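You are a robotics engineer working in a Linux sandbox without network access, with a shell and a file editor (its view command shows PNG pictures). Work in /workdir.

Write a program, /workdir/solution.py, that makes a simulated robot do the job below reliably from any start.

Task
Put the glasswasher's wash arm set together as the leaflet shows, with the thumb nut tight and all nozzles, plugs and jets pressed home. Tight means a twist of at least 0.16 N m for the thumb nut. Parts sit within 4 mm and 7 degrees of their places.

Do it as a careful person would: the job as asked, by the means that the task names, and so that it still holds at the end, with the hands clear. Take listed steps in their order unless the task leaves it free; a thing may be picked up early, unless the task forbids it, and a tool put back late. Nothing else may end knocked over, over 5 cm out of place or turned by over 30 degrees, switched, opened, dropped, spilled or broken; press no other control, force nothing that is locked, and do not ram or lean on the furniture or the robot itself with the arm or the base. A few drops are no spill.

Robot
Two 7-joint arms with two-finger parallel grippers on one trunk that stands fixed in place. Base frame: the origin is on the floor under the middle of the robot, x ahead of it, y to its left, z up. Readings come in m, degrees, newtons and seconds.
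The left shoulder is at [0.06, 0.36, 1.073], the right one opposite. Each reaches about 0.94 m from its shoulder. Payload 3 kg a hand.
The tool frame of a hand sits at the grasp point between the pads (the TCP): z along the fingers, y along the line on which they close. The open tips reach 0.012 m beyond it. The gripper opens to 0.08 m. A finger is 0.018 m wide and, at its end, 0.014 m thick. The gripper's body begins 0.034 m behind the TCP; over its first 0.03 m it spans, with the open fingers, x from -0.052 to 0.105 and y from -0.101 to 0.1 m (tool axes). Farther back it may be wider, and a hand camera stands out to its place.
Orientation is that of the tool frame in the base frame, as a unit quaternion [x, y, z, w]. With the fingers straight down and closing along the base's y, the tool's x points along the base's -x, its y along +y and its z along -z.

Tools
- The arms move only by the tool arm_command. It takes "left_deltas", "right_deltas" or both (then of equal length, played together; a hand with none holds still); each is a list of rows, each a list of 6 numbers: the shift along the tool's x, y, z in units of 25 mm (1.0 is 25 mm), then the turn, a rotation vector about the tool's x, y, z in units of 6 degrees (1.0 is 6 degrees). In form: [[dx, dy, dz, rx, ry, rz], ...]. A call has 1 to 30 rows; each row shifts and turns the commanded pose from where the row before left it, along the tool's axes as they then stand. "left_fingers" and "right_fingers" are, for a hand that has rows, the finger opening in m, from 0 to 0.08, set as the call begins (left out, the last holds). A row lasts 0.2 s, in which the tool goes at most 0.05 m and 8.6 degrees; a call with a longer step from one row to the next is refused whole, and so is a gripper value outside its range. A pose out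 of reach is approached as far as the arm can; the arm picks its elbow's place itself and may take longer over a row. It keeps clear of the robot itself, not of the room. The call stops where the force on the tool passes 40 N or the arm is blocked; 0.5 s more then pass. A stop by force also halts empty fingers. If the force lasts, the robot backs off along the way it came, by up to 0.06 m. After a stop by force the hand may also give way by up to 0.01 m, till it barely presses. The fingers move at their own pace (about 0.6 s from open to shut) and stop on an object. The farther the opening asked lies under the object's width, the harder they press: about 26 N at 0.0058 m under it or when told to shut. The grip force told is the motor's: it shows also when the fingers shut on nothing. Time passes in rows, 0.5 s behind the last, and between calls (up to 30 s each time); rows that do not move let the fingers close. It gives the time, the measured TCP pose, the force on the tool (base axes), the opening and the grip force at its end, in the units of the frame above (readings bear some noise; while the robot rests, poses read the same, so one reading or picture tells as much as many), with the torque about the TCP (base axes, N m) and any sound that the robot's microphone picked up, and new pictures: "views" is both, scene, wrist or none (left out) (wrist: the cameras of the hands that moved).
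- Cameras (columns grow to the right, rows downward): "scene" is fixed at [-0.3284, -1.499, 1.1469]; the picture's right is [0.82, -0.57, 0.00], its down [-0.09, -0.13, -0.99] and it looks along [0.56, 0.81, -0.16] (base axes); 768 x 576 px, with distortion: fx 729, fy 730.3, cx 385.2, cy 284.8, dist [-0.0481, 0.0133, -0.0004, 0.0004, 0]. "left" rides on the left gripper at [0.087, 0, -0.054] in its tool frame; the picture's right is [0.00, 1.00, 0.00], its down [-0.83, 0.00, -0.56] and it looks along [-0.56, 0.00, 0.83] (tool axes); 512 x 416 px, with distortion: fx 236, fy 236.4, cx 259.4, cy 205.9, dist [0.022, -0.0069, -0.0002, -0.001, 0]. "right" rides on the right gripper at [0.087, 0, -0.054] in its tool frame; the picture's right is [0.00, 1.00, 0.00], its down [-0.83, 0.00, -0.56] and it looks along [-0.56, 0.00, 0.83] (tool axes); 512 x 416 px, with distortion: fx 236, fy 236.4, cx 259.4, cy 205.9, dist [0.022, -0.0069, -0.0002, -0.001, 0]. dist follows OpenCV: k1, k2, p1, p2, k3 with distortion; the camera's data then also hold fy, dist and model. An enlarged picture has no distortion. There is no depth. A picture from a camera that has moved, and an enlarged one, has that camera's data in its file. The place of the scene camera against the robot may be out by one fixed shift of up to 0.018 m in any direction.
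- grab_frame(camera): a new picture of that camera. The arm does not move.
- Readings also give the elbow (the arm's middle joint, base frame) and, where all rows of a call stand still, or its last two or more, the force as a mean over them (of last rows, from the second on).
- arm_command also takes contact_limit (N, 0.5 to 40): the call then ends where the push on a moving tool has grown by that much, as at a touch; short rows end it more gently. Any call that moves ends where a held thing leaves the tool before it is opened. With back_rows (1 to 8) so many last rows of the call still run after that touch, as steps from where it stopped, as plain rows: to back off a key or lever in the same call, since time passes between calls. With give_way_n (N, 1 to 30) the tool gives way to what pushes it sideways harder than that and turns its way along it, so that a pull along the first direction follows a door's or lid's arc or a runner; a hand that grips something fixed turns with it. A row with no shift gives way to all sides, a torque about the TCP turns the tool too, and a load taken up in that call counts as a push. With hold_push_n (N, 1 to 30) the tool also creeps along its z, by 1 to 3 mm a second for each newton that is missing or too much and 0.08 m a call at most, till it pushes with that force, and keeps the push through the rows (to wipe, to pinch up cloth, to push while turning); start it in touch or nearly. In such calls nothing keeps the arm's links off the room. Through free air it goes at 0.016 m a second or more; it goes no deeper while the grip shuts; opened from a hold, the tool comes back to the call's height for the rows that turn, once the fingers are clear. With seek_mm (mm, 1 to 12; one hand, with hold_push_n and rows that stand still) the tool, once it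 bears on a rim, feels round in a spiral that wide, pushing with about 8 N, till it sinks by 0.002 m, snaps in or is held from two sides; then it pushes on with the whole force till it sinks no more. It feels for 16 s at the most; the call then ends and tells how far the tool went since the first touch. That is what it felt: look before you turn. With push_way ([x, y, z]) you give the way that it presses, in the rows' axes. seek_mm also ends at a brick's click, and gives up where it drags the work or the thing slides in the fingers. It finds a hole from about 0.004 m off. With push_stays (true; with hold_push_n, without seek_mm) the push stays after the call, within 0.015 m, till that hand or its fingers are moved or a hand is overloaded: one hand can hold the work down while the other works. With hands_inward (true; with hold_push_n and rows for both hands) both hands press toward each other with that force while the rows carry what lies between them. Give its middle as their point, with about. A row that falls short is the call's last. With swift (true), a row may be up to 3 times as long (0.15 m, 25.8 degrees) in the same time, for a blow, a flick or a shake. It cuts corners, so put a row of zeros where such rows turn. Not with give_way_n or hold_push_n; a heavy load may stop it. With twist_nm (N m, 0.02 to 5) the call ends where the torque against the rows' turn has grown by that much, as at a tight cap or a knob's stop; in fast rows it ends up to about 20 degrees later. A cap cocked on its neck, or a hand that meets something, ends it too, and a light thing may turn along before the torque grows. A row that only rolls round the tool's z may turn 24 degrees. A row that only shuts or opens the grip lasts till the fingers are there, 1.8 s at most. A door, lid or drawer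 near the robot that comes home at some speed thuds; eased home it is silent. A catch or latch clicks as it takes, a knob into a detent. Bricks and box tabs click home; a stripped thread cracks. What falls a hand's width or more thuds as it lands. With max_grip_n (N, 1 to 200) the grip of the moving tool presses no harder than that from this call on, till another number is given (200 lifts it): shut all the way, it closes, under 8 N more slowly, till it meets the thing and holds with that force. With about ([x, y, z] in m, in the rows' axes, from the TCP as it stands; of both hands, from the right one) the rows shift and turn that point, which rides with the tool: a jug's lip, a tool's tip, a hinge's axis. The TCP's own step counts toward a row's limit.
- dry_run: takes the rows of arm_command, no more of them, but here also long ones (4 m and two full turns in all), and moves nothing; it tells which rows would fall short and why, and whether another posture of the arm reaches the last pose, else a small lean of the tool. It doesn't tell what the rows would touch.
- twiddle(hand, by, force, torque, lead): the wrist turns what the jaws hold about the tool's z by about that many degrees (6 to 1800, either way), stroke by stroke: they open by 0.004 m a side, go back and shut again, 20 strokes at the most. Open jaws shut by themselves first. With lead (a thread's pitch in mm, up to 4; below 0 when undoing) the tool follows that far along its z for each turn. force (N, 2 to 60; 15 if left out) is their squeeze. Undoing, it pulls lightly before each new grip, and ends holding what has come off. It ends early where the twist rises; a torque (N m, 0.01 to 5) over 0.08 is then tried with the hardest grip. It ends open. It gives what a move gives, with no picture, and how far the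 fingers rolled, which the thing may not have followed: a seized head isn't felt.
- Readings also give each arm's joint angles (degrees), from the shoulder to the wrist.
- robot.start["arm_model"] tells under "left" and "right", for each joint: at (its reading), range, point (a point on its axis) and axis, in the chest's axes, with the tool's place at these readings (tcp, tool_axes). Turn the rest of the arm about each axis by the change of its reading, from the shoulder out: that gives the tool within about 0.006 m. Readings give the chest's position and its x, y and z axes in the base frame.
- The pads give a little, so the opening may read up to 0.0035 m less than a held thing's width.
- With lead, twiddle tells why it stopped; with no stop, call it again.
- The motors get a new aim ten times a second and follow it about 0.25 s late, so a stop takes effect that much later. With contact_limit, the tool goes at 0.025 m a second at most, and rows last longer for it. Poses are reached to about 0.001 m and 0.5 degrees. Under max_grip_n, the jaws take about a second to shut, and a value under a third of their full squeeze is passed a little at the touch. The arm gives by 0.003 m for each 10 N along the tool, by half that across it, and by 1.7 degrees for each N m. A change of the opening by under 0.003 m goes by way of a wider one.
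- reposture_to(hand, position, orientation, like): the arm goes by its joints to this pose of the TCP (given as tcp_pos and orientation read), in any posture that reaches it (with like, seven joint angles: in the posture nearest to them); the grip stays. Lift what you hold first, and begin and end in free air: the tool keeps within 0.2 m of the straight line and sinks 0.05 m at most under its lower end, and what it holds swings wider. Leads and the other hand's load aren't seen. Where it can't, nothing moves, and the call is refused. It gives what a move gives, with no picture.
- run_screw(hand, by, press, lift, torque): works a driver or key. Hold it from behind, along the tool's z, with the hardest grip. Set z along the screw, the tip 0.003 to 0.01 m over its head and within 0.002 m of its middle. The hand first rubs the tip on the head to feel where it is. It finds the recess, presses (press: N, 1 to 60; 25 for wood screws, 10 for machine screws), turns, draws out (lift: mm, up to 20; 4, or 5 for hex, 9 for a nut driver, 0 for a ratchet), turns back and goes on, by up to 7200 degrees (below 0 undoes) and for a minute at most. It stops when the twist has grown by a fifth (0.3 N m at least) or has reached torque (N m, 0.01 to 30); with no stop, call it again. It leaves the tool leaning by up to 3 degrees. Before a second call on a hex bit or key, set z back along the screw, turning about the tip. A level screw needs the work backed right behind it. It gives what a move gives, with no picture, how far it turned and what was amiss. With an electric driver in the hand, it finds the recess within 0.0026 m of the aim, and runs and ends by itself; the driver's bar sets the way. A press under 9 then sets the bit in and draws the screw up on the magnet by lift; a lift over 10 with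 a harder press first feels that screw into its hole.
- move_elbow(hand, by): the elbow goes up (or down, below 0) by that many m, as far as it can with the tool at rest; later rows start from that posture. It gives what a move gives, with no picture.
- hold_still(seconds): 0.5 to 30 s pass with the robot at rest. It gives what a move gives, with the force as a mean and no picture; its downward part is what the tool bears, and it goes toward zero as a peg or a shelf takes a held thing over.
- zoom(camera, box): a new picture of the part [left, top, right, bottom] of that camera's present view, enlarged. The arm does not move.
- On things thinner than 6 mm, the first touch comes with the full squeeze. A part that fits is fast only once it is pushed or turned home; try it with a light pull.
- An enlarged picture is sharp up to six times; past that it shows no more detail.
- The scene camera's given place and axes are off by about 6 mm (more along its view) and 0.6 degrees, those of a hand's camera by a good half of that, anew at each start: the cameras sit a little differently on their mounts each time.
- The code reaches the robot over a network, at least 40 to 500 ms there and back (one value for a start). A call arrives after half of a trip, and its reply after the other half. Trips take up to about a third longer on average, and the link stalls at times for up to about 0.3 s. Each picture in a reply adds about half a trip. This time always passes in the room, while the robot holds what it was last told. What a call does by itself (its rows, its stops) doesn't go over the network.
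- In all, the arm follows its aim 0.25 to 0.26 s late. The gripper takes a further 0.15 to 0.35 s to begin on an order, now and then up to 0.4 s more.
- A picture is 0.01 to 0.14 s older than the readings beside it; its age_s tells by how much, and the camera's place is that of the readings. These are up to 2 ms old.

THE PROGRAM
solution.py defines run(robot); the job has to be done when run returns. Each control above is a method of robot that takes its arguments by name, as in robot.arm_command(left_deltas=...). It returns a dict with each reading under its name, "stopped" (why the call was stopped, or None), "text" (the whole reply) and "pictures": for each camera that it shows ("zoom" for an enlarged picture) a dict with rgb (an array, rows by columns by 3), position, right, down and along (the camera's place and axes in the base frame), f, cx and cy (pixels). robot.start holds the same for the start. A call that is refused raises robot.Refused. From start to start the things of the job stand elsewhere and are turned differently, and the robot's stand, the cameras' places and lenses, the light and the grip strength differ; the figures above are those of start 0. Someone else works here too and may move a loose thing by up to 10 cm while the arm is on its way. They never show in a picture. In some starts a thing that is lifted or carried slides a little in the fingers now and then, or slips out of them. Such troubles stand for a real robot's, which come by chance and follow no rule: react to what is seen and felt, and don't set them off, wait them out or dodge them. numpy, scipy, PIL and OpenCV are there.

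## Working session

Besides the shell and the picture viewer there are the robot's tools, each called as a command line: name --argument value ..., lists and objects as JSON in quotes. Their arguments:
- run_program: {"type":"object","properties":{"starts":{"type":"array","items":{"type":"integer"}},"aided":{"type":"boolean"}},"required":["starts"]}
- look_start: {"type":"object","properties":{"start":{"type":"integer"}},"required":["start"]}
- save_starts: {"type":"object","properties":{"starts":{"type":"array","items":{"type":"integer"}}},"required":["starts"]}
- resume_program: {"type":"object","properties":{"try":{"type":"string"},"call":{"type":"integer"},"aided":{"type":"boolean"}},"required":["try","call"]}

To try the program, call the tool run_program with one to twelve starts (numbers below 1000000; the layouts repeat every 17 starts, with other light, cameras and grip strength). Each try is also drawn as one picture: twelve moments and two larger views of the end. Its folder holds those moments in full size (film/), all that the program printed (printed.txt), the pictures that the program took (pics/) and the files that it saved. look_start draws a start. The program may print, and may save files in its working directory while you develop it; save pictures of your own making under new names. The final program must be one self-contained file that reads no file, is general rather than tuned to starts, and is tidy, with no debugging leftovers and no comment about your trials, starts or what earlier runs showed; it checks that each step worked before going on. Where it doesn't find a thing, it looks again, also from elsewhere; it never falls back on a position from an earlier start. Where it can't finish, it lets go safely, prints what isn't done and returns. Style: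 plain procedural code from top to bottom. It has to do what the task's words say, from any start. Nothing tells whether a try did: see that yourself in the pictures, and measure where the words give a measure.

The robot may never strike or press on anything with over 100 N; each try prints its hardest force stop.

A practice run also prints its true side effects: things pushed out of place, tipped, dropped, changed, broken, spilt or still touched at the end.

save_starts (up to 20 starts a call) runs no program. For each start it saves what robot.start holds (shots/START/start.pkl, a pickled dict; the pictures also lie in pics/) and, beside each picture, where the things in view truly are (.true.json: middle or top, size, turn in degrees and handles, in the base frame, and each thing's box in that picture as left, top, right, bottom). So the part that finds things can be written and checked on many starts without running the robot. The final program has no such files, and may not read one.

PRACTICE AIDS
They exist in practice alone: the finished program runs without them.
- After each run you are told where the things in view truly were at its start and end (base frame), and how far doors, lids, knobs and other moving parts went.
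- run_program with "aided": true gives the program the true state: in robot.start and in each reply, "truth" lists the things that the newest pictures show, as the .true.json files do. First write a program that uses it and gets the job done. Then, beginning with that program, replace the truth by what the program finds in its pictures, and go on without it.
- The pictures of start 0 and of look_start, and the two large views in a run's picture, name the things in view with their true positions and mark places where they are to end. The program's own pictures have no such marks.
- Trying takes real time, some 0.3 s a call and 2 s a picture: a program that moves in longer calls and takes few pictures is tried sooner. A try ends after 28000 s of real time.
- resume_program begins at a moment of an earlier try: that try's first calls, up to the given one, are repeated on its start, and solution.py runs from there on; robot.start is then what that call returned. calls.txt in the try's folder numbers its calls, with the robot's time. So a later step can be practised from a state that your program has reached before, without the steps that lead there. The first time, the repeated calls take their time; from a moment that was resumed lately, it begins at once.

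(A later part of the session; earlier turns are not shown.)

```bash
cd /workdir && ls . src dev runs && cat src/10_base.py src/20_motion.py
```

```text
.:
dev
mosaic.py
pics
runs
shots
solution.py
src
start0

dev:
cal1.py
cal2.py
cal3.py
design.py
devlog.py
e1.py
e2.py
e3.py
e4.py
fing.py
off.py
seg.pkl
sheet.py
xlib.py

runs:
002_start0
003_start0
004_start0
004_start1
004_start2
005_start0
005_start1
005_start2
006_start0
006_start1
006_start13
006_start2
006_start3
006_start4
006_start5
006_start7
006_start8

src:
10_base.py
20_motion.py
30_camera.py
35_shapes.py
40_fit.py
"""Puts the glasswasher's wash arm set together.

Lengths are metres and angles degrees. A pose is a 4 x 4 matrix in the base frame.
"""
import itertools

import cv2
import numpy as np
from scipy.optimize import least_squares
from scipy.spatial.transform import Rotation

MM = 0.001
HANDS = ("left", "right")
SIDE = {"left": 1, "right": -1}
OTHER = {"left": "right", "right": "left"}
UP = np.array([0.0, 0.0, 1.0])
FINGERS_DOWN = np.diag([-1.0, 1.0, -1.0])

# What is known of the robot and of the bench. run() fills both.
rig = {}
bench = {}


class Trouble(Exception):
    """A step did not work."""


# ---------------------------------------------------------------- geometry

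def unit(v):
    v = np.asarray(v, float)
    return v / max(np.linalg.norm(v), 1e-12)


def turn(axis, degrees):
    return Rotation.from_rotvec(unit(axis) * np.radians(degrees)).as_matrix()


def turn_between(a, b):
    """The least rotation that takes direction a to direction b."""
    axis = np.cross(a, b)
    if np.linalg.norm(axis) < 1e-9:
        axis = np.cross(a, [0.6, 0.64, 0.48])
    return turn(axis, angle_between(a, b))


def angle_between(a, b):
    return np.degrees(np.arccos(np.clip(unit(a) @ unit(b), -1, 1)))


def rotation_vector(rotation):
    return Rotation.from_matrix(rotation).as_rotvec(degrees=True)


def wrap(angle, period=360):
    return (angle + period / 2) % period - period / 2


def bearing(v):
    return np.degrees(np.arctan2(v[1], v[0]))


def level(yaw):
    """The level unit vector with this bearing."""
    return turn(UP, yaw)[:, 0]


def pose(position=(0, 0, 0), rotation=np.eye(3)):
    result = np.eye(4)
    result[:3, :3] = rotation
    result[:3, 3] = position
    return result


def inverse(p):
    return pose(-p[:3, :3].T @ p[:3, 3], p[:3, :3].T)


def apply(p, points):
    return np.asarray(points, float) @ p[:3, :3].T + p[:3, 3]


def shifted(p, by):
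    return pose(p[:3, 3] + by, p[:3, :3])


def distance(a, b):
    return np.linalg.norm(a[:3, 3] - b[:3, 3])


def hand_rotation(yaw=0, pitch=0, roll=0):
    """Fingers down. Yaw is the way the camera faces, and pitch lifts its gaze."""
    return turn(UP, yaw) @ FINGERS_DOWN @ turn([0, 1, 0], -pitch) @ turn([1, 0, 0], roll)


# ---------------------------------------------------------------- moving the arms

def call(control, **arguments):
    reply = getattr(rig["robot"], control)(**arguments)
    if control != "dry_run" and "left_tcp_pos" in reply:
        rig["reading"] = reply
    return reply


def tcp(hand):
    reading = rig["reading"]
    return pose(reading[hand + "_tcp_pos"], Rotation.from_quat(reading[hand + "_orientation"]).as_matrix())


def opening(hand):
    return rig["reading"][hand + "_grip_width"]


def force(hand):
    return np.array(rig["reading"][hand + "_ft_force"])


def shoulder(hand):
    return np.array(rig["reading"]["chest position"]) + [0.06, 0.36 * SIDE[hand], 0]


def stretch(hand, goal):
    """How far the wrist is from the shoulder at this pose. The arm is straight at 0.72 m."""
    wrist = goal[:3, 3] - 0.207 * goal[:3, 2] - shoulder(hand)
    along = wrist @ goal[:3, 2]
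    return np.hypot(along, np.linalg.norm(wrist - along * goal[:3, 2]) - 0.088)


def heading(hand, goal):
    """The hand's yaw, counted through the range of its last joint."""
    quaternion = Rotation.from_matrix(goal[:3, :3] @ FINGERS_DOWN).as_quat()
    middle = bearing(goal[:3, 3] - shoulder(hand)) - 45 * SIDE[hand]
    return middle + wrap(np.degrees(2 * np.arctan2(quaternion[2], quaternion[3])) - middle)


def line(hand, start, goal, pace=0.04, swing=8.0):
    """Poses along the straight way from start to goal, turning the way the wrist can."""
    yaws = [heading(hand, p) for p in (start, goal)]
    leans = [rotation_vector(turn(UP, -yaw) @ p[:3, :3] @ FINGERS_DOWN) for yaw, p in zip(yaws, (start, goal))]
    angle = np.hypot(yaws[1] - yaws[0], np.linalg.norm(leans[1] - leans[0]))
    count = int(np.ceil(max(distance(start, goal) / pace, angle / swing, 1)))
    poses = []
    for share in np.arange(1, count + 1) / count:
        lean = Rotation.from_rotvec(leans[0] + share * (leans[1] - leans[0]), degrees=True).as_matrix()
        rotation = turn(UP, yaws[0] + share * (yaws[1] - yaws[0])) @ lean @ FINGERS_DOWN
        poses.append(pose(start[:3, 3] + share * (goal[:3, 3] - start[:3, 3]), rotation))
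    return poses


def path(hand, start, goals, pace=0.04, swing=8.0):
    poses = [start]
    for goal in goals:
        poses += line(hand, poses[-1], goal, pace, swing)
    return poses


def rows_of(poses):
    steps = [inverse(a) @ b for a, b in zip(poses, poses[1:])]
    return [[*map(float, s[:3, 3] / 0.025), *map(float, rotation_vector(s[:3, :3]) / 6)] for s in steps]


def move(hand, *goals, pace=0.04, swing=8.0, rest=0, fingers=None, **options):
    """Moves the hand in straight lines through the goals. Returns why it stopped early, or None."""
    poses = path(hand, rig["aim"][hand], goals, pace, swing)
    rows = rows_of(poses + [poses[-1]] * rest)
    if fingers is not None:
        options[hand + "_fingers"] = float(np.clip(fingers, 0, 0.08))
    stopped = None
    while rows and not stopped:
        reply = call("arm_command", **{hand + "_deltas": rows[:30]}, **options)
        stopped = reply["stopped"] or ("out of reach" if "out of reach" in reply["text"] else None)
        rows = rows[30:]
    strayed = distance(tcp(hand), poses[-1]) > 6 * MM
    rig["aim"][hand] = tcp(hand) if stopped or strayed or "hold_push_n" in options else poses[-1]
    return stopped


def settle(hand, goal, within=0.3 * MM, tries=4):
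    """Nudges the hand until it reads this pose. Friction leaves it a millimetre off otherwise."""
    for _ in range(tries):
        error = inverse(tcp(hand)) @ goal
        if np.linalg.norm(error[:3, 3]) < within and np.linalg.norm(rotation_vector(error[:3, :3])) < 0.4:
            return
        rig["aim"][hand] = tcp(hand)
        move(hand, goal, rest=1)


def set_fingers(hand, width, **options):
    move(hand, rig["aim"][hand], fingers=width, **options)
    return opening(hand)
```

```bash
cd /workdir && cat src/30_camera.py src/35_shapes.py src/40_fit.py
```

```text
# ---------------------------------------------------------------- cameras

def given_pose(picture):
    axes = np.column_stack([picture["right"], picture["down"], picture["along"]])
    return pose(picture["position"], Rotation.from_matrix(axes).as_matrix())


def view_of(hand, picture):
    """A picture with its camera's corrected pose and the pose of the hand that took it."""
    given = given_pose(picture)
    rgb = np.ascontiguousarray(picture["rgb"])
    f, middle = picture["f"], np.array([picture["cx"], picture["cy"]])
    if "dist" in picture:
        lens = np.array([[f, 0, middle[0]], [0, picture["fy"], middle[1]], [0, 0, 1]])
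        plain = np.array([[f, 0, middle[0]], [0, f, middle[1]], [0, 0, 1]])
        rgb = cv2.undistort(rgb, lens, np.array(picture["dist"], float), None, plain)
    return {"hand": hand, "rgb": rgb, "f": f, "middle": middle, "given": given, "opening": opening(hand),
            "camera": given @ rig["correction"][hand], "tool": given @ inverse(rig["mount"][hand])}


def camera_at(hand, tool):
    return tool @ rig["mount"][hand] @ rig["correction"][hand]


def project(view, points):
    local = apply(inverse(view["camera"]), points)
    return local[..., :2] / np.maximum(local[..., 2:], 0.01) * view["f"] + view["middle"]


def rays(view, pixels):
    flat = (np.asarray(pixels, float) - view["middle"]) / view["f"]
    return np.concatenate([flat, np.ones_like(flat[..., :1])], axis=-1) @ view["camera"][:3, :3].T


def at_height(view, pixels, z):
    origin, ray = view["camera"][:3, 3], rays(view, pixels)
    return origin + ray * ((z - origin[2]) / np.minimum(ray[..., 2:], -1e-3))


def look(hand, points, margin=0.01):
    """An enlarged picture that takes in these points and a margin round them."""
    lens = rig["lens"][hand]
    size = np.array(lens["rgb"].shape[1::-1], float)
    local = apply(inverse(camera_at(hand, tcp(hand))), np.reshape(points, (-1, 3)))
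    depth = np.maximum(local[:, 2:], 0.03)
    pixels = local[:, :2] / depth * lens["f"] + [lens["cx"], lens["cy"]]
    spare = margin / depth * lens["f"]
    low = np.clip((pixels - spare).min(axis=0), 0, size)
    high = np.clip((pixels + spare).max(axis=0), 0, size)
    half = size * np.clip(((high - low) / size).max(), 1 / 6, 1) / 2
    middle = np.clip((low + high) / 2, half, size - half)
    box = [int(round(v)) for v in (*(middle - half), *(middle + half))]
    return view_of(hand, call("zoom", camera=hand, box=box)["pictures"]["zoom"])


def look_over(hand):
    """The part of the camera's field that the fingers leave free, pieced together from enlargements."""
    lens = rig["lens"][hand]
    height, width = lens["rgb"].shape[:2]
    across, down = int(0.42 * width), int(0.42 * height)
    tiles = []
    for left, top in itertools.product((width // 2 - across + 2, width // 2 - 2), (0, down - 4)):
        box = [left, top, left + across, top + down]
        tiles.append(view_of(hand, call("zoom", camera=hand, box=box)["pictures"]["zoom"]))
    whole = dict(tiles[0], rgb=np.zeros((int(1.95 * height), int(1.96 * width), 3), np.uint8))
    for tile in tiles:
        scale = whole["f"] / tile["f"]
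        placing = np.column_stack([scale * np.eye(2), whole["middle"] - scale * tile["middle"]])
        cv2.warpAffine(tile["rgb"], placing, whole["rgb"].shape[1::-1], whole["rgb"],
                       cv2.INTER_LINEAR, cv2.BORDER_TRANSPARENT)
    return whole


def look_wide(hand):
    return view_of(hand, call("grab_frame", camera=hand)["pictures"][hand])


def begin(robot):
    rig.clear()
    bench.clear()
    rig.update(robot=robot, reading=robot.start, correction={hand: np.eye(4) for hand in HANDS})
    rig["aim"] = {hand: tcp(hand) for hand in HANDS}
    rig["lens"] = {hand: call("grab_frame", camera=hand)["pictures"][hand] for hand in HANDS}
    rig["mount"] = {hand: inverse(tcp(hand)) @ given_pose(rig["lens"][hand]) for hand in HANDS}


# ---------------------------------------------------------------- the shapes of things (mm)

FAINT = 0.005


def make_shape(profile=(), rims=(), lines=(), boxes=(), holes=()):
    """A shape in its own frame: z is up and the origin is in the middle of its underside.

    profile: (radius, z) of a turned body; boxes: (low corner, high corner); holes: (x, radius, floor z).
    Its visible edges are the profile's outline, rims (x, radius, z) and lines (one end, other end).
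    """
    parts = {"profile": profile, "rims": rims, "lines": lines, "boxes": boxes, "holes": holes}
    return {name: np.array(value, float) * MM for name, value in parts.items()}


# ---------------------------------------------------------------- fitting a shape to the edges in pictures

def inside(shape, points, skin=0.0):
    """Which of these points, given in the shape's own frame, lie deeper than skin in its material."""
    x, y, z = np.moveaxis(points, -1, 0)
    result = np.zeros(x.shape, bool)
    if len(shape["profile"]):
        radii, heights = shape["profile"].T
        result |= np.hypot(x, y) < np.interp(z, heights, radii, left=0, right=0) - skin
    for low, high in shape["boxes"]:
        result |= ((points > low + skin) & (points < high - skin)).all(axis=-1)
    for along, radius, floor in shape["holes"]:
        result &= (np.hypot(x - along, y) > radius + skin) | (z < floor)
    return result


def outline(shape, eye, spacing):
    """Points and directions along a shape's edges as seen from the eye, in the shape's own frame."""
    lines = list(shape["lines"])
    for (r0, z0), (r1, z1) in zip(shape["profile"], shape["profile"][1:]):
        if z1 - z0 > 1.5 * MM:
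            cosine = (r0 + (eye[2] - z0) * (r1 - r0) / (z1 - z0)) / max(np.hypot(*eye[:2]), 1e-6)
            for side in (-1, 1) if abs(cosine) < 1 else ():
                way = level(bearing(eye) + side * np.degrees(np.arccos(cosine)))
                lines.append((r0 * way + z0 * UP, r1 * way + z1 * UP))
    points, ways = [], []
    for a, b in lines:
        count = int(np.clip(np.linalg.norm(b - a) / spacing, 2, 60))
        points.append(a + (np.arange(count)[:, None] + 0.5) / count * (b - a))
        ways.append(np.tile(unit(b - a), (count, 1)))
    for along, radius, z in shape["rims"]:
        count = int(np.clip(2 * np.pi * radius / spacing, 12, 120))
        angles = np.arange(count) * 2 * np.pi / count
        cos, sin = np.cos(angles), np.sin(angles)
        points.append(np.column_stack([along + radius * cos, radius * sin, np.full(count, z)]))
        ways.append(np.column_stack([-sin, cos, np.zeros(count)]))
    return np.vstack(points), np.vstack(ways)


def visible_edges(shape, place, view, blockers=()):
    """The points of a shape's edges that a view shows (base frame), with their normals in the picture."""
    eye = apply(inverse(place), view["camera"][:3, 3])
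    points, ways = outline(shape, eye, 6 * np.linalg.norm(eye) / view["f"])
    steps = np.concatenate([[0.4, 0.8, 1.4, 2, 3], np.arange(4.5, 90, 3)])[:, None, None] * MM
    sight = points + steps * (eye - points) / np.linalg.norm(eye - points, axis=1, keepdims=True)
    shown = ~inside(shape, sight, 0.05 * MM).any(axis=0)
    if "opening" in view:
        blockers = [*blockers, (fingers_shape(view["opening"]), view["tool"])]
    for other, other_place in blockers:
        shown &= ~inside(other, apply(inverse(other_place) @ place, sight)).any(axis=0)
    pixels = project(view, apply(place, points))
    shown &= ((pixels > 3) & (pixels < np.array(view["rgb"].shape[1::-1]) - 4)).all(axis=1)
    along = project(view, apply(place, points + 0.1 * MM * ways)) - pixels
    normals = along[:, ::-1] * [1, -1] / np.maximum(np.linalg.norm(along, axis=1, keepdims=True), 1e-9)
    return apply(place, points[shown]), normals[shown]


def sample(image, pixels):
    """Bilinear samples at an array (rows, columns, 2) of pixels."""
    return cv2.remap(image, pixels.astype(np.float32), None, cv2.INTER_LINEAR).reshape(*pixels.shape[:2], -1)


def smooth(view):
    if "smooth" not in view:
        view["smooth"] = cv2.GaussianBlur(view["rgb"].astype(np.float32), (0, 0), 0.9)
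    return view["smooth"]


def edge_field(image):
    """The thin edges of an image as vectors at twice their angle, of a length up to one."""
    gx, gy = (cv2.Sobel(image, cv2.CV_32F, *order, scale=1 / 8) for order in ((1, 0), (0, 1)))
    cos, sin = (gx * gx - gy * gy).mean(axis=-1), 2 * (gx * gy).mean(axis=-1)
    power = np.hypot(cos, sin) + 1e-9
    angle = np.arctan2(sin, cos) / 2
    grid = np.dstack(np.meshgrid(np.arange(image.shape[1]), np.arange(image.shape[0])))
    step = np.dstack([np.cos(angle), np.sin(angle)])
    ridge = (power >= sample(power, grid + step)[..., 0]) & (power > sample(power, grid - step)[..., 0])
    faint = (FAINT * (image.mean(axis=-1) + 40)) ** 2
    return np.dstack([cos, sin]) * (ridge * power / (power ** 2 + faint ** 2))[..., None]


def blurred_edges(view, blur):
    if "edges" not in view:
        view["edges"] = edge_field(view.get("tinted", smooth(view)))
    return cv2.GaussianBlur(view["edges"], (0, 0), blur) * np.float32(2.5 * blur)


def pixel_rates(view, points, pivot, axes):
    """How the points' pixels move with shifts along the axes (m) and turns about them (degrees)."""
    motions = [np.broadcast_to(axis, points.shape) for axis in axes.T]
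    motions += [np.cross(axis, points - pivot) * np.pi / 180 for axis in axes.T]
    here = project(view, points)
    return np.stack([(project(view, points + 1e-5 * m) - here) / 1e-5 for m in motions], axis=-1)


def nudged(place, change, axes):
    rotation = Rotation.from_rotvec(axes @ change[3:], degrees=True).as_matrix()
    return pose(place[:3, 3] + axes @ change[:3], rotation @ place[:3, :3])


def search(shape, place, views, spread, axes, blockers):
    """The best of many random poses within the spread, narrowed down over a few rounds."""
    parts = []
    for view in views:
        points, normals = visible_edges(shape, place, view, blockers)
        if len(points):
            every = len(points) // 150 + 1
            points, (nx, ny) = points[::every], normals[::every].T
            rates = pixel_rates(view, points, place[:3, 3], axes) * spread
            parts.append((view, project(view, points), rates, np.column_stack([nx * nx - ny * ny, 2 * nx * ny])))
    if not parts:
        return place
    sway = np.mean([np.sqrt((rates ** 2).mean(axis=(0, 1))) for _, _, rates, _ in parts], axis=0)
    random = np.random.default_rng(0)
    changes = random.uniform(-1, 1, (2000, 6))
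    blur = 1.5
    while np.prod(np.maximum(sway / blur, 1)) > 600:
        blur *= 1.2
    while True:
        scores = 0
        for view, pixels, rates, doubled in parts:
            moved = pixels + np.einsum("pij,nj->npi", rates, changes)
            scores = scores + (sample(blurred_edges(view, blur), moved) * doubled).sum(axis=(1, 2))
        best = changes[np.argsort(-scores)[:25]]
        if blur <= 1.5:
            return nudged(place, best[0] * spread, axes)
        jitter = random.normal(size=(30, 25, 6)) * np.minimum(0.6 * blur / np.maximum(sway, 1e-9), 0.3)
        changes = np.clip(np.vstack([best, (best + jitter).reshape(-1, 6)]), -1, 1)
        blur /= 1.6


def edges_near(view, pixels, normals, reach):
    """Offsets (pixels) and strengths (0 to 1) of the edges that cross each point's normal."""
    steps = np.arange(-reach - 2, reach + 3)
    across = pixels[:, None] + steps[None, :, None] * normals[:, None]
    along = (normals[:, ::-1] * [1, -1])[:, None]
    profile = sum(sample(smooth(view), across + shift * along) for shift in (-2, 0, 2)) / 3
    slope = np.sqrt(((profile[:, 2:] - profile[:, :-2]) ** 2).mean(axis=-1)) / 2
    before, here, after = slope[:, :-2], slope[:, 1:-1], slope[:, 2:]
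    peak = (here > before) & (here >= after)
    offsets = steps[2:-2] + np.where(peak, (after - before) / np.maximum(4 * here - 2 * before - 2 * after, 1e-6), 0)
    faint = FAINT * (profile[:, 2:-2].mean(axis=-1) + 40)
    return offsets, peak * here ** 4 / (here ** 4 + faint ** 4) * (here / slope.max(axis=1, keepdims=True).clip(1e-6)) ** 0.5


def refine(shape, place, views, spread, axes, blockers, anchor):
    """Draws the shape's edges onto the nearest edges in the views. Also gives the share that found one."""
    support = 0.0
    for width in (3.0, 2.0, 1.4, 1.0):
        found = []
        for view in views:
            points, normals = visible_edges(shape, place, view, blockers)
            if len(points):
                rates = np.einsum("pi,pij->pj", normals, pixel_rates(view, points, place[:3, 3], axes))
                found.append((rates * spread, *edges_near(view, project(view, points), normals, int(3 * width) + 1)))
        if sum(len(part[0]) for part in found) < 12:
            return place, 0.0
        rates, offsets, strengths = (np.concatenate(part) for part in zip(*found))
        drift = np.concatenate([axes.T @ (place[:3, 3] - anchor[:3, 3]),
                                axes.T @ rotation_vector(place[:3, :3] @ anchor[:3, :3].T)]) / spread
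        change = np.zeros(6)
        for _ in range(6):
            match = strengths * np.exp(-0.5 * ((offsets - (rates @ change)[:, None]) / width) ** 2)
            shares = match / (match.sum(axis=1, keepdims=True) + 0.1) / (3 * width) ** 2
            change = np.linalg.solve(rates.T * shares.sum(axis=1) @ rates + 4 * np.eye(6),
                                     rates.T @ (shares * offsets).sum(axis=1) - 4 * drift)
        place = nudged(place, change * spread, axes)
        support = (strengths * (np.abs(offsets - (rates @ change)[:, None]) < 1.5)).max(axis=1).mean()
    return place, float(support)


def fit(shape, place, views, shift, tilt, axes=np.eye(3), blockers=()):
    """The pose near place at which the shape best fits the views, and how well it does (0 to 1).

    shift (mm) and tilt (degrees) say how far it may be off along and about each of the axes.
    """
    spread = np.maximum(np.concatenate([np.broadcast_to(shift, 3) * MM, np.broadcast_to(tilt, 3)]), 1e-6)
    rough = search(shape, place, views, spread, axes, blockers)
    return refine(shape, rough, views, spread, axes, blockers, place)
```

```bash
cd /workdir && cat dev/devlog.py dev/off.py dev/fing.py dev/e4.py dev/e3.py dev/sheet.py
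```

```text
# ---- dev logging
import pickle as _pk, time as _tm
_LOG=open('log.txt','w'); _KEEP=[]
def dbg(*a):
    print(*[np.round(x,4).tolist() if isinstance(x,np.ndarray) else round(float(x),4) if isinstance(x,(float,np.floating)) else x for x in a],file=_LOG,flush=True)
_call=call; _N=[0]
def call(control,**a):
    r=_call(control,**a); _N[0]+=1
    if control in('zoom','grab_frame'):
        dbg(f'  #{_N[0]} {control} {a}'); return r
    extra=[l for l in r['text'].split('\n') if not l.startswith(('left_','right_','chest','time_s','left joints','right joints'))]
    hs=[h for h in HANDS if h+'_deltas' in a or a.get('hand')==h] or HANDS
    o={k:(len(v) if k.endswith('deltas') else round(v,4) if isinstance(v,float) else v) for k,v in a.items()}
    s=f"  #{_N[0]} t={r.get('time_s')} {control} {o} "
    if control!='dry_run':
      for h in hs: s+=f"| {h[0]} p{r[h+'_tcp_pos']} F{r[h+'_ft_force']} T{r[h+'_torque']} w{r[h+'_grip_width']} g{r[h+'_finger_force']} q{[round(x) for x in r[h+'_joint angles']]}"
    dbg(s, r.get('stopped') or '', *extra)
    return r
def keep(tag,v,**k): _KEEP.append(dict(tag=tag,view=v,n=_N[0],**k))
def dump(): _pk.dump(dict(keep=_KEEP,rig={k:v for k,v in rig.items() if k not in('robot',)},bench=bench,truth=rig['robot'].start.get('truth')),open('log.pkl','wb'))
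import pickle,glob,sys,os,time
for _f in sorted(glob.glob('/workdir/src/*.py')): exec(compile(open(_f).read(),_f,'exec'))
np.set_printoptions(suppress=True,linewidth=200,precision=3)
def dbg(*a): print(*[np.round(x,4).tolist() if isinstance(x,np.ndarray) else round(float(x),4) if isinstance(x,(float,np.floating)) else x for x in a])
def keep(*a,**k): pass
def load(d): return pickle.load(open(glob.glob(f'/workdir/runs/{d}')[0]+'/log.pkl','rb'))
def draw(view,items,gamma=0.7,scale=1,blockers=(),text=None):
    im=(255*(view['rgb']/255.)**gamma).astype('u1')
    im=cv2.resize(im,None,fx=scale,fy=scale,interpolation=cv2.INTER_CUBIC if scale>1 else cv2.INTER_AREA)
    for n,(shape,place) in enumerate(items):
        pts,_=visible_edges(shape,place,view,blockers)
        for u in (project(view,pts)+.5)*scale-.5: cv2.circle(im,tuple((u*16).astype(int)),14,[(255,0,255),(255,255,0),(0,255,255)][n%3],-1,cv2.LINE_AA,4)
    im=im[::-1,::-1].copy()
    if text: cv2.putText(im,text,(4,14),0,0.5,(255,0,0),1,cv2.LINE_AA)
    return im
def show(ims,cols=3,name='s'):
    ims=list(ims); H=max(i.shape[0] for i in ims); W=max(i.shape[1] for i in ims)
    ims=[np.pad(i,((0,H-i.shape[0]),(0,W-i.shape[1]),(0,0))) for i in ims]
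    while len(ims)%cols: ims.append(np.zeros_like(ims[0]))
    cv2.imwrite(f'/workdir/pics/{name}.png',np.vstack([np.hstack(ims[i:i+cols]) for i in range(0,len(ims),cols)])[...,::-1])
from off import *
# segments of the +y finger, y measured from the pad face
px=[((80,60.5),(150,59),9,9),((165,73),(213,161),9,9),((205,171),(162,239),8.5,-8.5),((155,244),(99,242),-8.7,-8.7),((94,239),(78,197),-8.7,-8.7),((163,253),(288,388),-9,-10),((280,174),(450,297),9,10)]
cams=[]
for s in(0,1,2,3,4,5,7,8,13):
    L=load(f'006_start{s}')
    for h in HANDS:
        V=[dict(k['view']) for k in L['keep'] if k['tag']=='fing' and k['view']['hand']==h]
        for v in V: v['w']=v.pop('opening'); v['camera']=L['rig']['mount'][h]
        cams.append(dict(V=V,name=f'{s}{h}',mount=L['rig']['mount'][h]))
c0=pickle.load(open('/workdir/runs/005_start0/cor.pkl','rb'))['left']
v=dict(cams[0]['V'][1],camera=c0[0]@c0[1]); o=v['camera'][:3,3]
seg=[]
for a,b,xa,xb in px:
    e=[]
    for u,x in((a,xa),(b,xb)):
        d=rays(v,u); p=o+d*(x*MM-o[0])/d[0]; e.append(p*1000-[0,v['w']*500,0])
    seg.append(e)
seg=np.array(seg); print(seg.reshape(-1,6))
def model(seg,w): return make_shape(lines=[(s+[0,w*500,0])*[1,sg,1] for s in seg for sg in(1,-1)])
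for c in cams:
    V=c['V'][:2]; t=time.time()
    c['T'],sup=fit(model(seg,V[0]['w']),np.eye(4),V,[9,9,16],0.5,axes=c['mount'][:3,:3])
    print(c['name'],c['T'][:3,3]*1000,rotation_vector(c['T'][:3,:3]),round(sup,2),round(time.time()-t,2))
for it,reach in enumerate((6,4,2,2)):
    obs=[]
    for ci,c in enumerate(cams):
        for v in c['V']:
            for si,s in enumerate(seg):
                for sg in(1,-1):
                    P=apply(c['T'],(s[0]+np.linspace(0,1,14)[:,None]*(s[1]-s[0])+[0,v['w']*500,0])*[1,sg,1]*MM); u=project(v,P)
                    if not((u>5)&(u<[507,411])).all(): continue
                    n=unit(u[-1]-u[0])[::-1]*[1,-1]; off,st=edges_near(v,u,np.tile(n,(14,1)),reach)
                    k=st.argmax(1); ok=st.max(1)>0.8
                    if ok.sum()>8:
                        q=(u+off[np.arange(14),k][:,None]*n)[ok]; l=cv2.fitLine(q.astype('f4'),cv2.DIST_HUBER,0.5,0.01,0.01).ravel(); tt=(q[[0,-1]]-l[2:])@l[:2]
                        r=rays(v,l[2:]+tt[:,None]*l[:2]); obs.append((ci,si,sg,v['w'],v['f'],*r.ravel()))
    obs=np.array(obs); ci=obs[:,0].astype(int); si=obs[:,1].astype(int); eye=np.array([c['mount'][:3,3] for c in cams])[ci]
    def res(x):
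        S=x[:seg.size].reshape(seg.shape); C=x[seg.size:].reshape(-1,6); R=Rotation.from_rotvec(C[:,3:],degrees=True).as_matrix()
        P=S[si].copy(); P[...,1]=(P[...,1]+obs[:,3:4]*500)*obs[:,2:3]; P=(np.einsum('nij,nkj->nki',R[ci],P)+C[ci,None,:3])*MM-eye[:,None]
        n=np.cross(P[:,0],P[:,1]); n/=np.linalg.norm(n,axis=1,keepdims=True)
        r=np.einsum('ni,nki->nk',n,obs[:,5:].reshape(-1,2,3))*obs[:,4:5]
        d=seg[:,1]-seg[:,0]; d/=np.linalg.norm(d,axis=1,keepdims=True)
        return np.concatenate([r.ravel(),((S-seg)*d[:,None]).sum(-1).ravel()*3,(S-seg).ravel()*0.02,C[:,:3].ravel()*0.3/3,C[:,3:].ravel()*0.3/0.2,
             [30*(S[2,0,0]+S[2,1,0]),3*(S[3,0,0]-S[3,1,0]),3*(S[0,0,0]-S[0,1,0])]])
    x0=np.r_[seg.ravel(),np.concatenate([np.r_[c['T'][:3,3]*1000,rotation_vector(c['T'][:3,:3])] for c in cams])]
    r=least_squares(res,x0,loss='soft_l1',f_scale=0.3,max_nfev=40)
    seg=r.x[:seg.size].reshape(seg.shape); C=r.x[seg.size:].reshape(-1,6)
    for c,x in zip(cams,C): c['T']=pose(x[:3]*MM,Rotation.from_rotvec(x[3:],degrees=True).as_matrix())
    e=r.fun[:2*len(obs)].reshape(-1,2); print(len(obs),[round(float(np.sqrt((e[si==k]**2).mean())),2) for k in range(len(seg))])
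print(seg.reshape(-1,6)); print(C.mean(0),C.std(0))
for c in cams[:6]:
    cor=inverse(c['mount'])@inverse(c['T'])@c['mount']; print(c['name'],cor[:3,3]*1000,rotation_vector(cor[:3,:3]))
pickle.dump(seg,open('seg.pkl','wb'))
show([draw(v,[(model(seg,v['w']),c['T'])]) for c in(cams[3],cams[5]) for v in c['V']])
def green(rgb):
    a=cv2.GaussianBlur(rgb,(0,0),1).astype(float); return (a[...,1]>1.2*a[...,0]+3)&(a[...,1]>1.12*a[...,2]+3)
def run(robot):
    begin(robot)
    for h in HANDS: move(h,shifted(tcp(h),[0,0,0.1]),pose([0.36,0.27*SIDE[h],1.16],hand_rotation()),rest=2)
    tray={}
    for h in HANDS:
        v=look_wide(h); keep('wide',v)
        yy,xx=np.nonzero(green(v['rgb'])[:300]); P=at_height(v,np.c_[xx,yy],0.745); P=P[(P[:,1]*SIDE[h]>0.05)&(P[:,0]>0.2)&(P[:,0]<1)]
        tray[h]=np.percentile(P,[1,99],axis=0).mean(0); dbg(h,tray[h])
    xc=(tray['left'][0]+tray['right'][0])/2
    for h in HANDS:
        for w in(0.08,0.025):
            set_fingers(h,w); move(h,rig['aim'][h],rest=2)
            for ys in(([-1],[1]) if w>0.05 else([-1,1],)):
                keep('fing',look(h,[[*apply(tcp(h),[x,y*(w/2+d),z])] for y in ys for x,d,z in((9*MM,0.014,0.01),(-9*MM,0,-0.012),(0.009,0.022,-0.025))],0.008))
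        set_fingers(h,0.08)
    for tag,dx,dy,z,pitch in(('top',-0.10,0,1.22,-10),('side',-0.27,-0.08,1.16,5)):
        for h in HANDS:
            R=hand_rotation(0,pitch)
            move(h,pose(np.array([max(xc+dx,0.22),tray[h][1]+dy*SIDE[h],z])-R@rig['mount'][h][:3,3],R),rest=2)
        for h in HANDS: keep(tag,look_over(h))
    dump()
VIEWS=[((-0.23,0.06,0.19),(-35,30,20)),((-0.24,0.11,0.25),(-60,-25,-20)),((-0.2,0.23,0.24),(40,5,20)),((-0.17,0.15,0.24),(-25,35,-20)),((-0.16,0.18,0.19),(35,-30,20)),((-0.22,0.05,0.12),(30,35,0))]
def aim_at(hand,X,dist,yaw,elev):
    m=rig['mount'][hand]; a=m[:3,2]; base=np.degrees(np.arctan2(-a[0],a[2]))
    R=hand_rotation(yaw,(90-elev)-base)
    return pose(np.array(X)-R@a*dist-R@m[:3,3],R)
def run(robot):
    begin(robot)
    T={}
    for t in robot.start['truth']: T.setdefault(t['name'],[]).append(np.array(t['centre']))
    hub=T['spindle hub'][0]
    xs={0:(0.86,-0.06),2:(0.83,0.02),1:(0.73,0.1)}
    key=0 if abs(hub[0]-0.661)<.002 else 2 if abs(hub[0]-0.548)<.002 else 1
    X=np.array([*xs[key],0.84])
    move('right',pose([0.35,-0.45,1.1],hand_rotation()))
    for h in HANDS:
        sg=SIDE[h]
        for d,(y,p,r) in VIEWS:
            g=pose(X+np.array(d)*[1,sg,1],hand_rotation(y*sg,p,r*sg))
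            move(h,g,rest=2)
            keep('leaf',look(h,[X+[0.03*a,0.09*b,0.055*a] for a in(-1,1) for b in(-1,1)],0.01),tcp=tcp(h))
        g=pose([0.35,0.45*sg,1.1],hand_rotation())
        move(h,g,rest=2)
        keep('fing',view_of(h,call('zoom',camera=h,box=[110,260,220,350])['pictures']['zoom']),tcp=tcp(h))
        keep('fing',view_of(h,call('zoom',camera=h,box=[300,260,410,350])['pictures']['zoom']),tcp=tcp(h))
    for h,X in(('left',[0.5,0.2,0.9]),('right',[0.6,-0.1,0.9])):
        g=pose(X,hand_rotation(-30))
        move(h,g)
        def err(): e=tcp(h)[:3,3]-g[:3,3]; dbg('ERR',np.round(e*1000,1),np.round(rotation_vector(g[:3,:3].T@tcp(h)[:3,:3]),2))
        err()
        for i in range(2): call('hold_still',seconds=0.5); err()
        for i in range(4):
            rig['aim'][h]=tcp(h); move(h,g,rest=1); err()
        for i in range(3):
            g=shifted(g,[0,0,-0.008]); move(h,g,pace=0.004); err()
        move(h,pose([0.35,0.45*SIDE[h],1.1],hand_rotation()))
    if key==0:
      for h,name,i,size,dist in [('left','spindle hub',0,0.085,0.25),('left','intake strainer',0,0.04,0.25),('left','thumb nut',0,0.025,0.2),('left','bearing ring',1,0.02,0.2),('left','wash arm',0,0.13,0.25),('left','rinse arm',0,0.11,0.22),('right','wash nozzle',0,.017,.17),('right','flushing plug',1,.017,.17),('right','rinse jet',0,.017,.17)]:
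        X=T[name][i]
        if name=='wash nozzle': move('left',pose([0.35,0.45,1.1],hand_rotation()))
        for yaw,el in [(-15*SIDE[h],65 if X[0]<0.7 else 50),(15*SIDE[h] if 'strainer' not in name else -40,32)]:
            g=aim_at(h,X,dist,yaw,el); move(h,g,rest=2)
            keep(name,look(h,[X],size))
            if name=='spindle hub': keep(name,look(h,[X+[0,0,0.03]],0.02)); keep(name,look(h,[X+[0,0,-0.02]],0.025))
            if 'arm' in name:
                keep(name,look(h,[X],0.025)); keep(name,look(h,[X+[0.017*(name[0]=='w'),0.1,0]],0.035))
    dump()
import sys, numpy as np, cv2, glob, os
def sheet(files,out,cols=3,rot=True,scale=1.0):
    ims=[]
    for f in files:
        im=cv2.imread(f)
        if rot and im.shape[0]==416: im=im[::-1,::-1].copy()
        im=cv2.resize(im,(int(512*scale),int(416*scale)),interpolation=cv2.INTER_AREA)
        cv2.putText(im,os.path.basename(f)[:-4],(4,14),0,0.5,(0,255,255),1); ims.append(im)
    while len(ims)%cols: ims.append(np.zeros_like(ims[0]))
    cv2.imwrite(out,np.vstack([np.hstack(ims[i:i+cols]) for i in range(0,len(ims),cols)]))
if __name__=='__main__':
    d=glob.glob(f'/workdir/runs/{sys.argv[1]}*')[0]; ids=sys.argv[2].split(',')
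    fs=[]
    for i in ids:
        if '-' in i:
            a,b=i.split('-')
            for k in range(int(a),int(b)+1): fs+=sorted(glob.glob(f'{d}/pics/{k:03d}_*.png'))
        else: fs+=sorted(glob.glob(f'{d}/pics/{int(i):03d}_*.png'))
    sheet(fs,'/workdir/pics/'+(sys.argv[5] if len(sys.argv)>5 else 's')+'.png',int(sys.argv[3]) if len(sys.argv)>3 else 3,True,float(sys.argv[4]) if len(sys.argv)>4 else 1.0)
```

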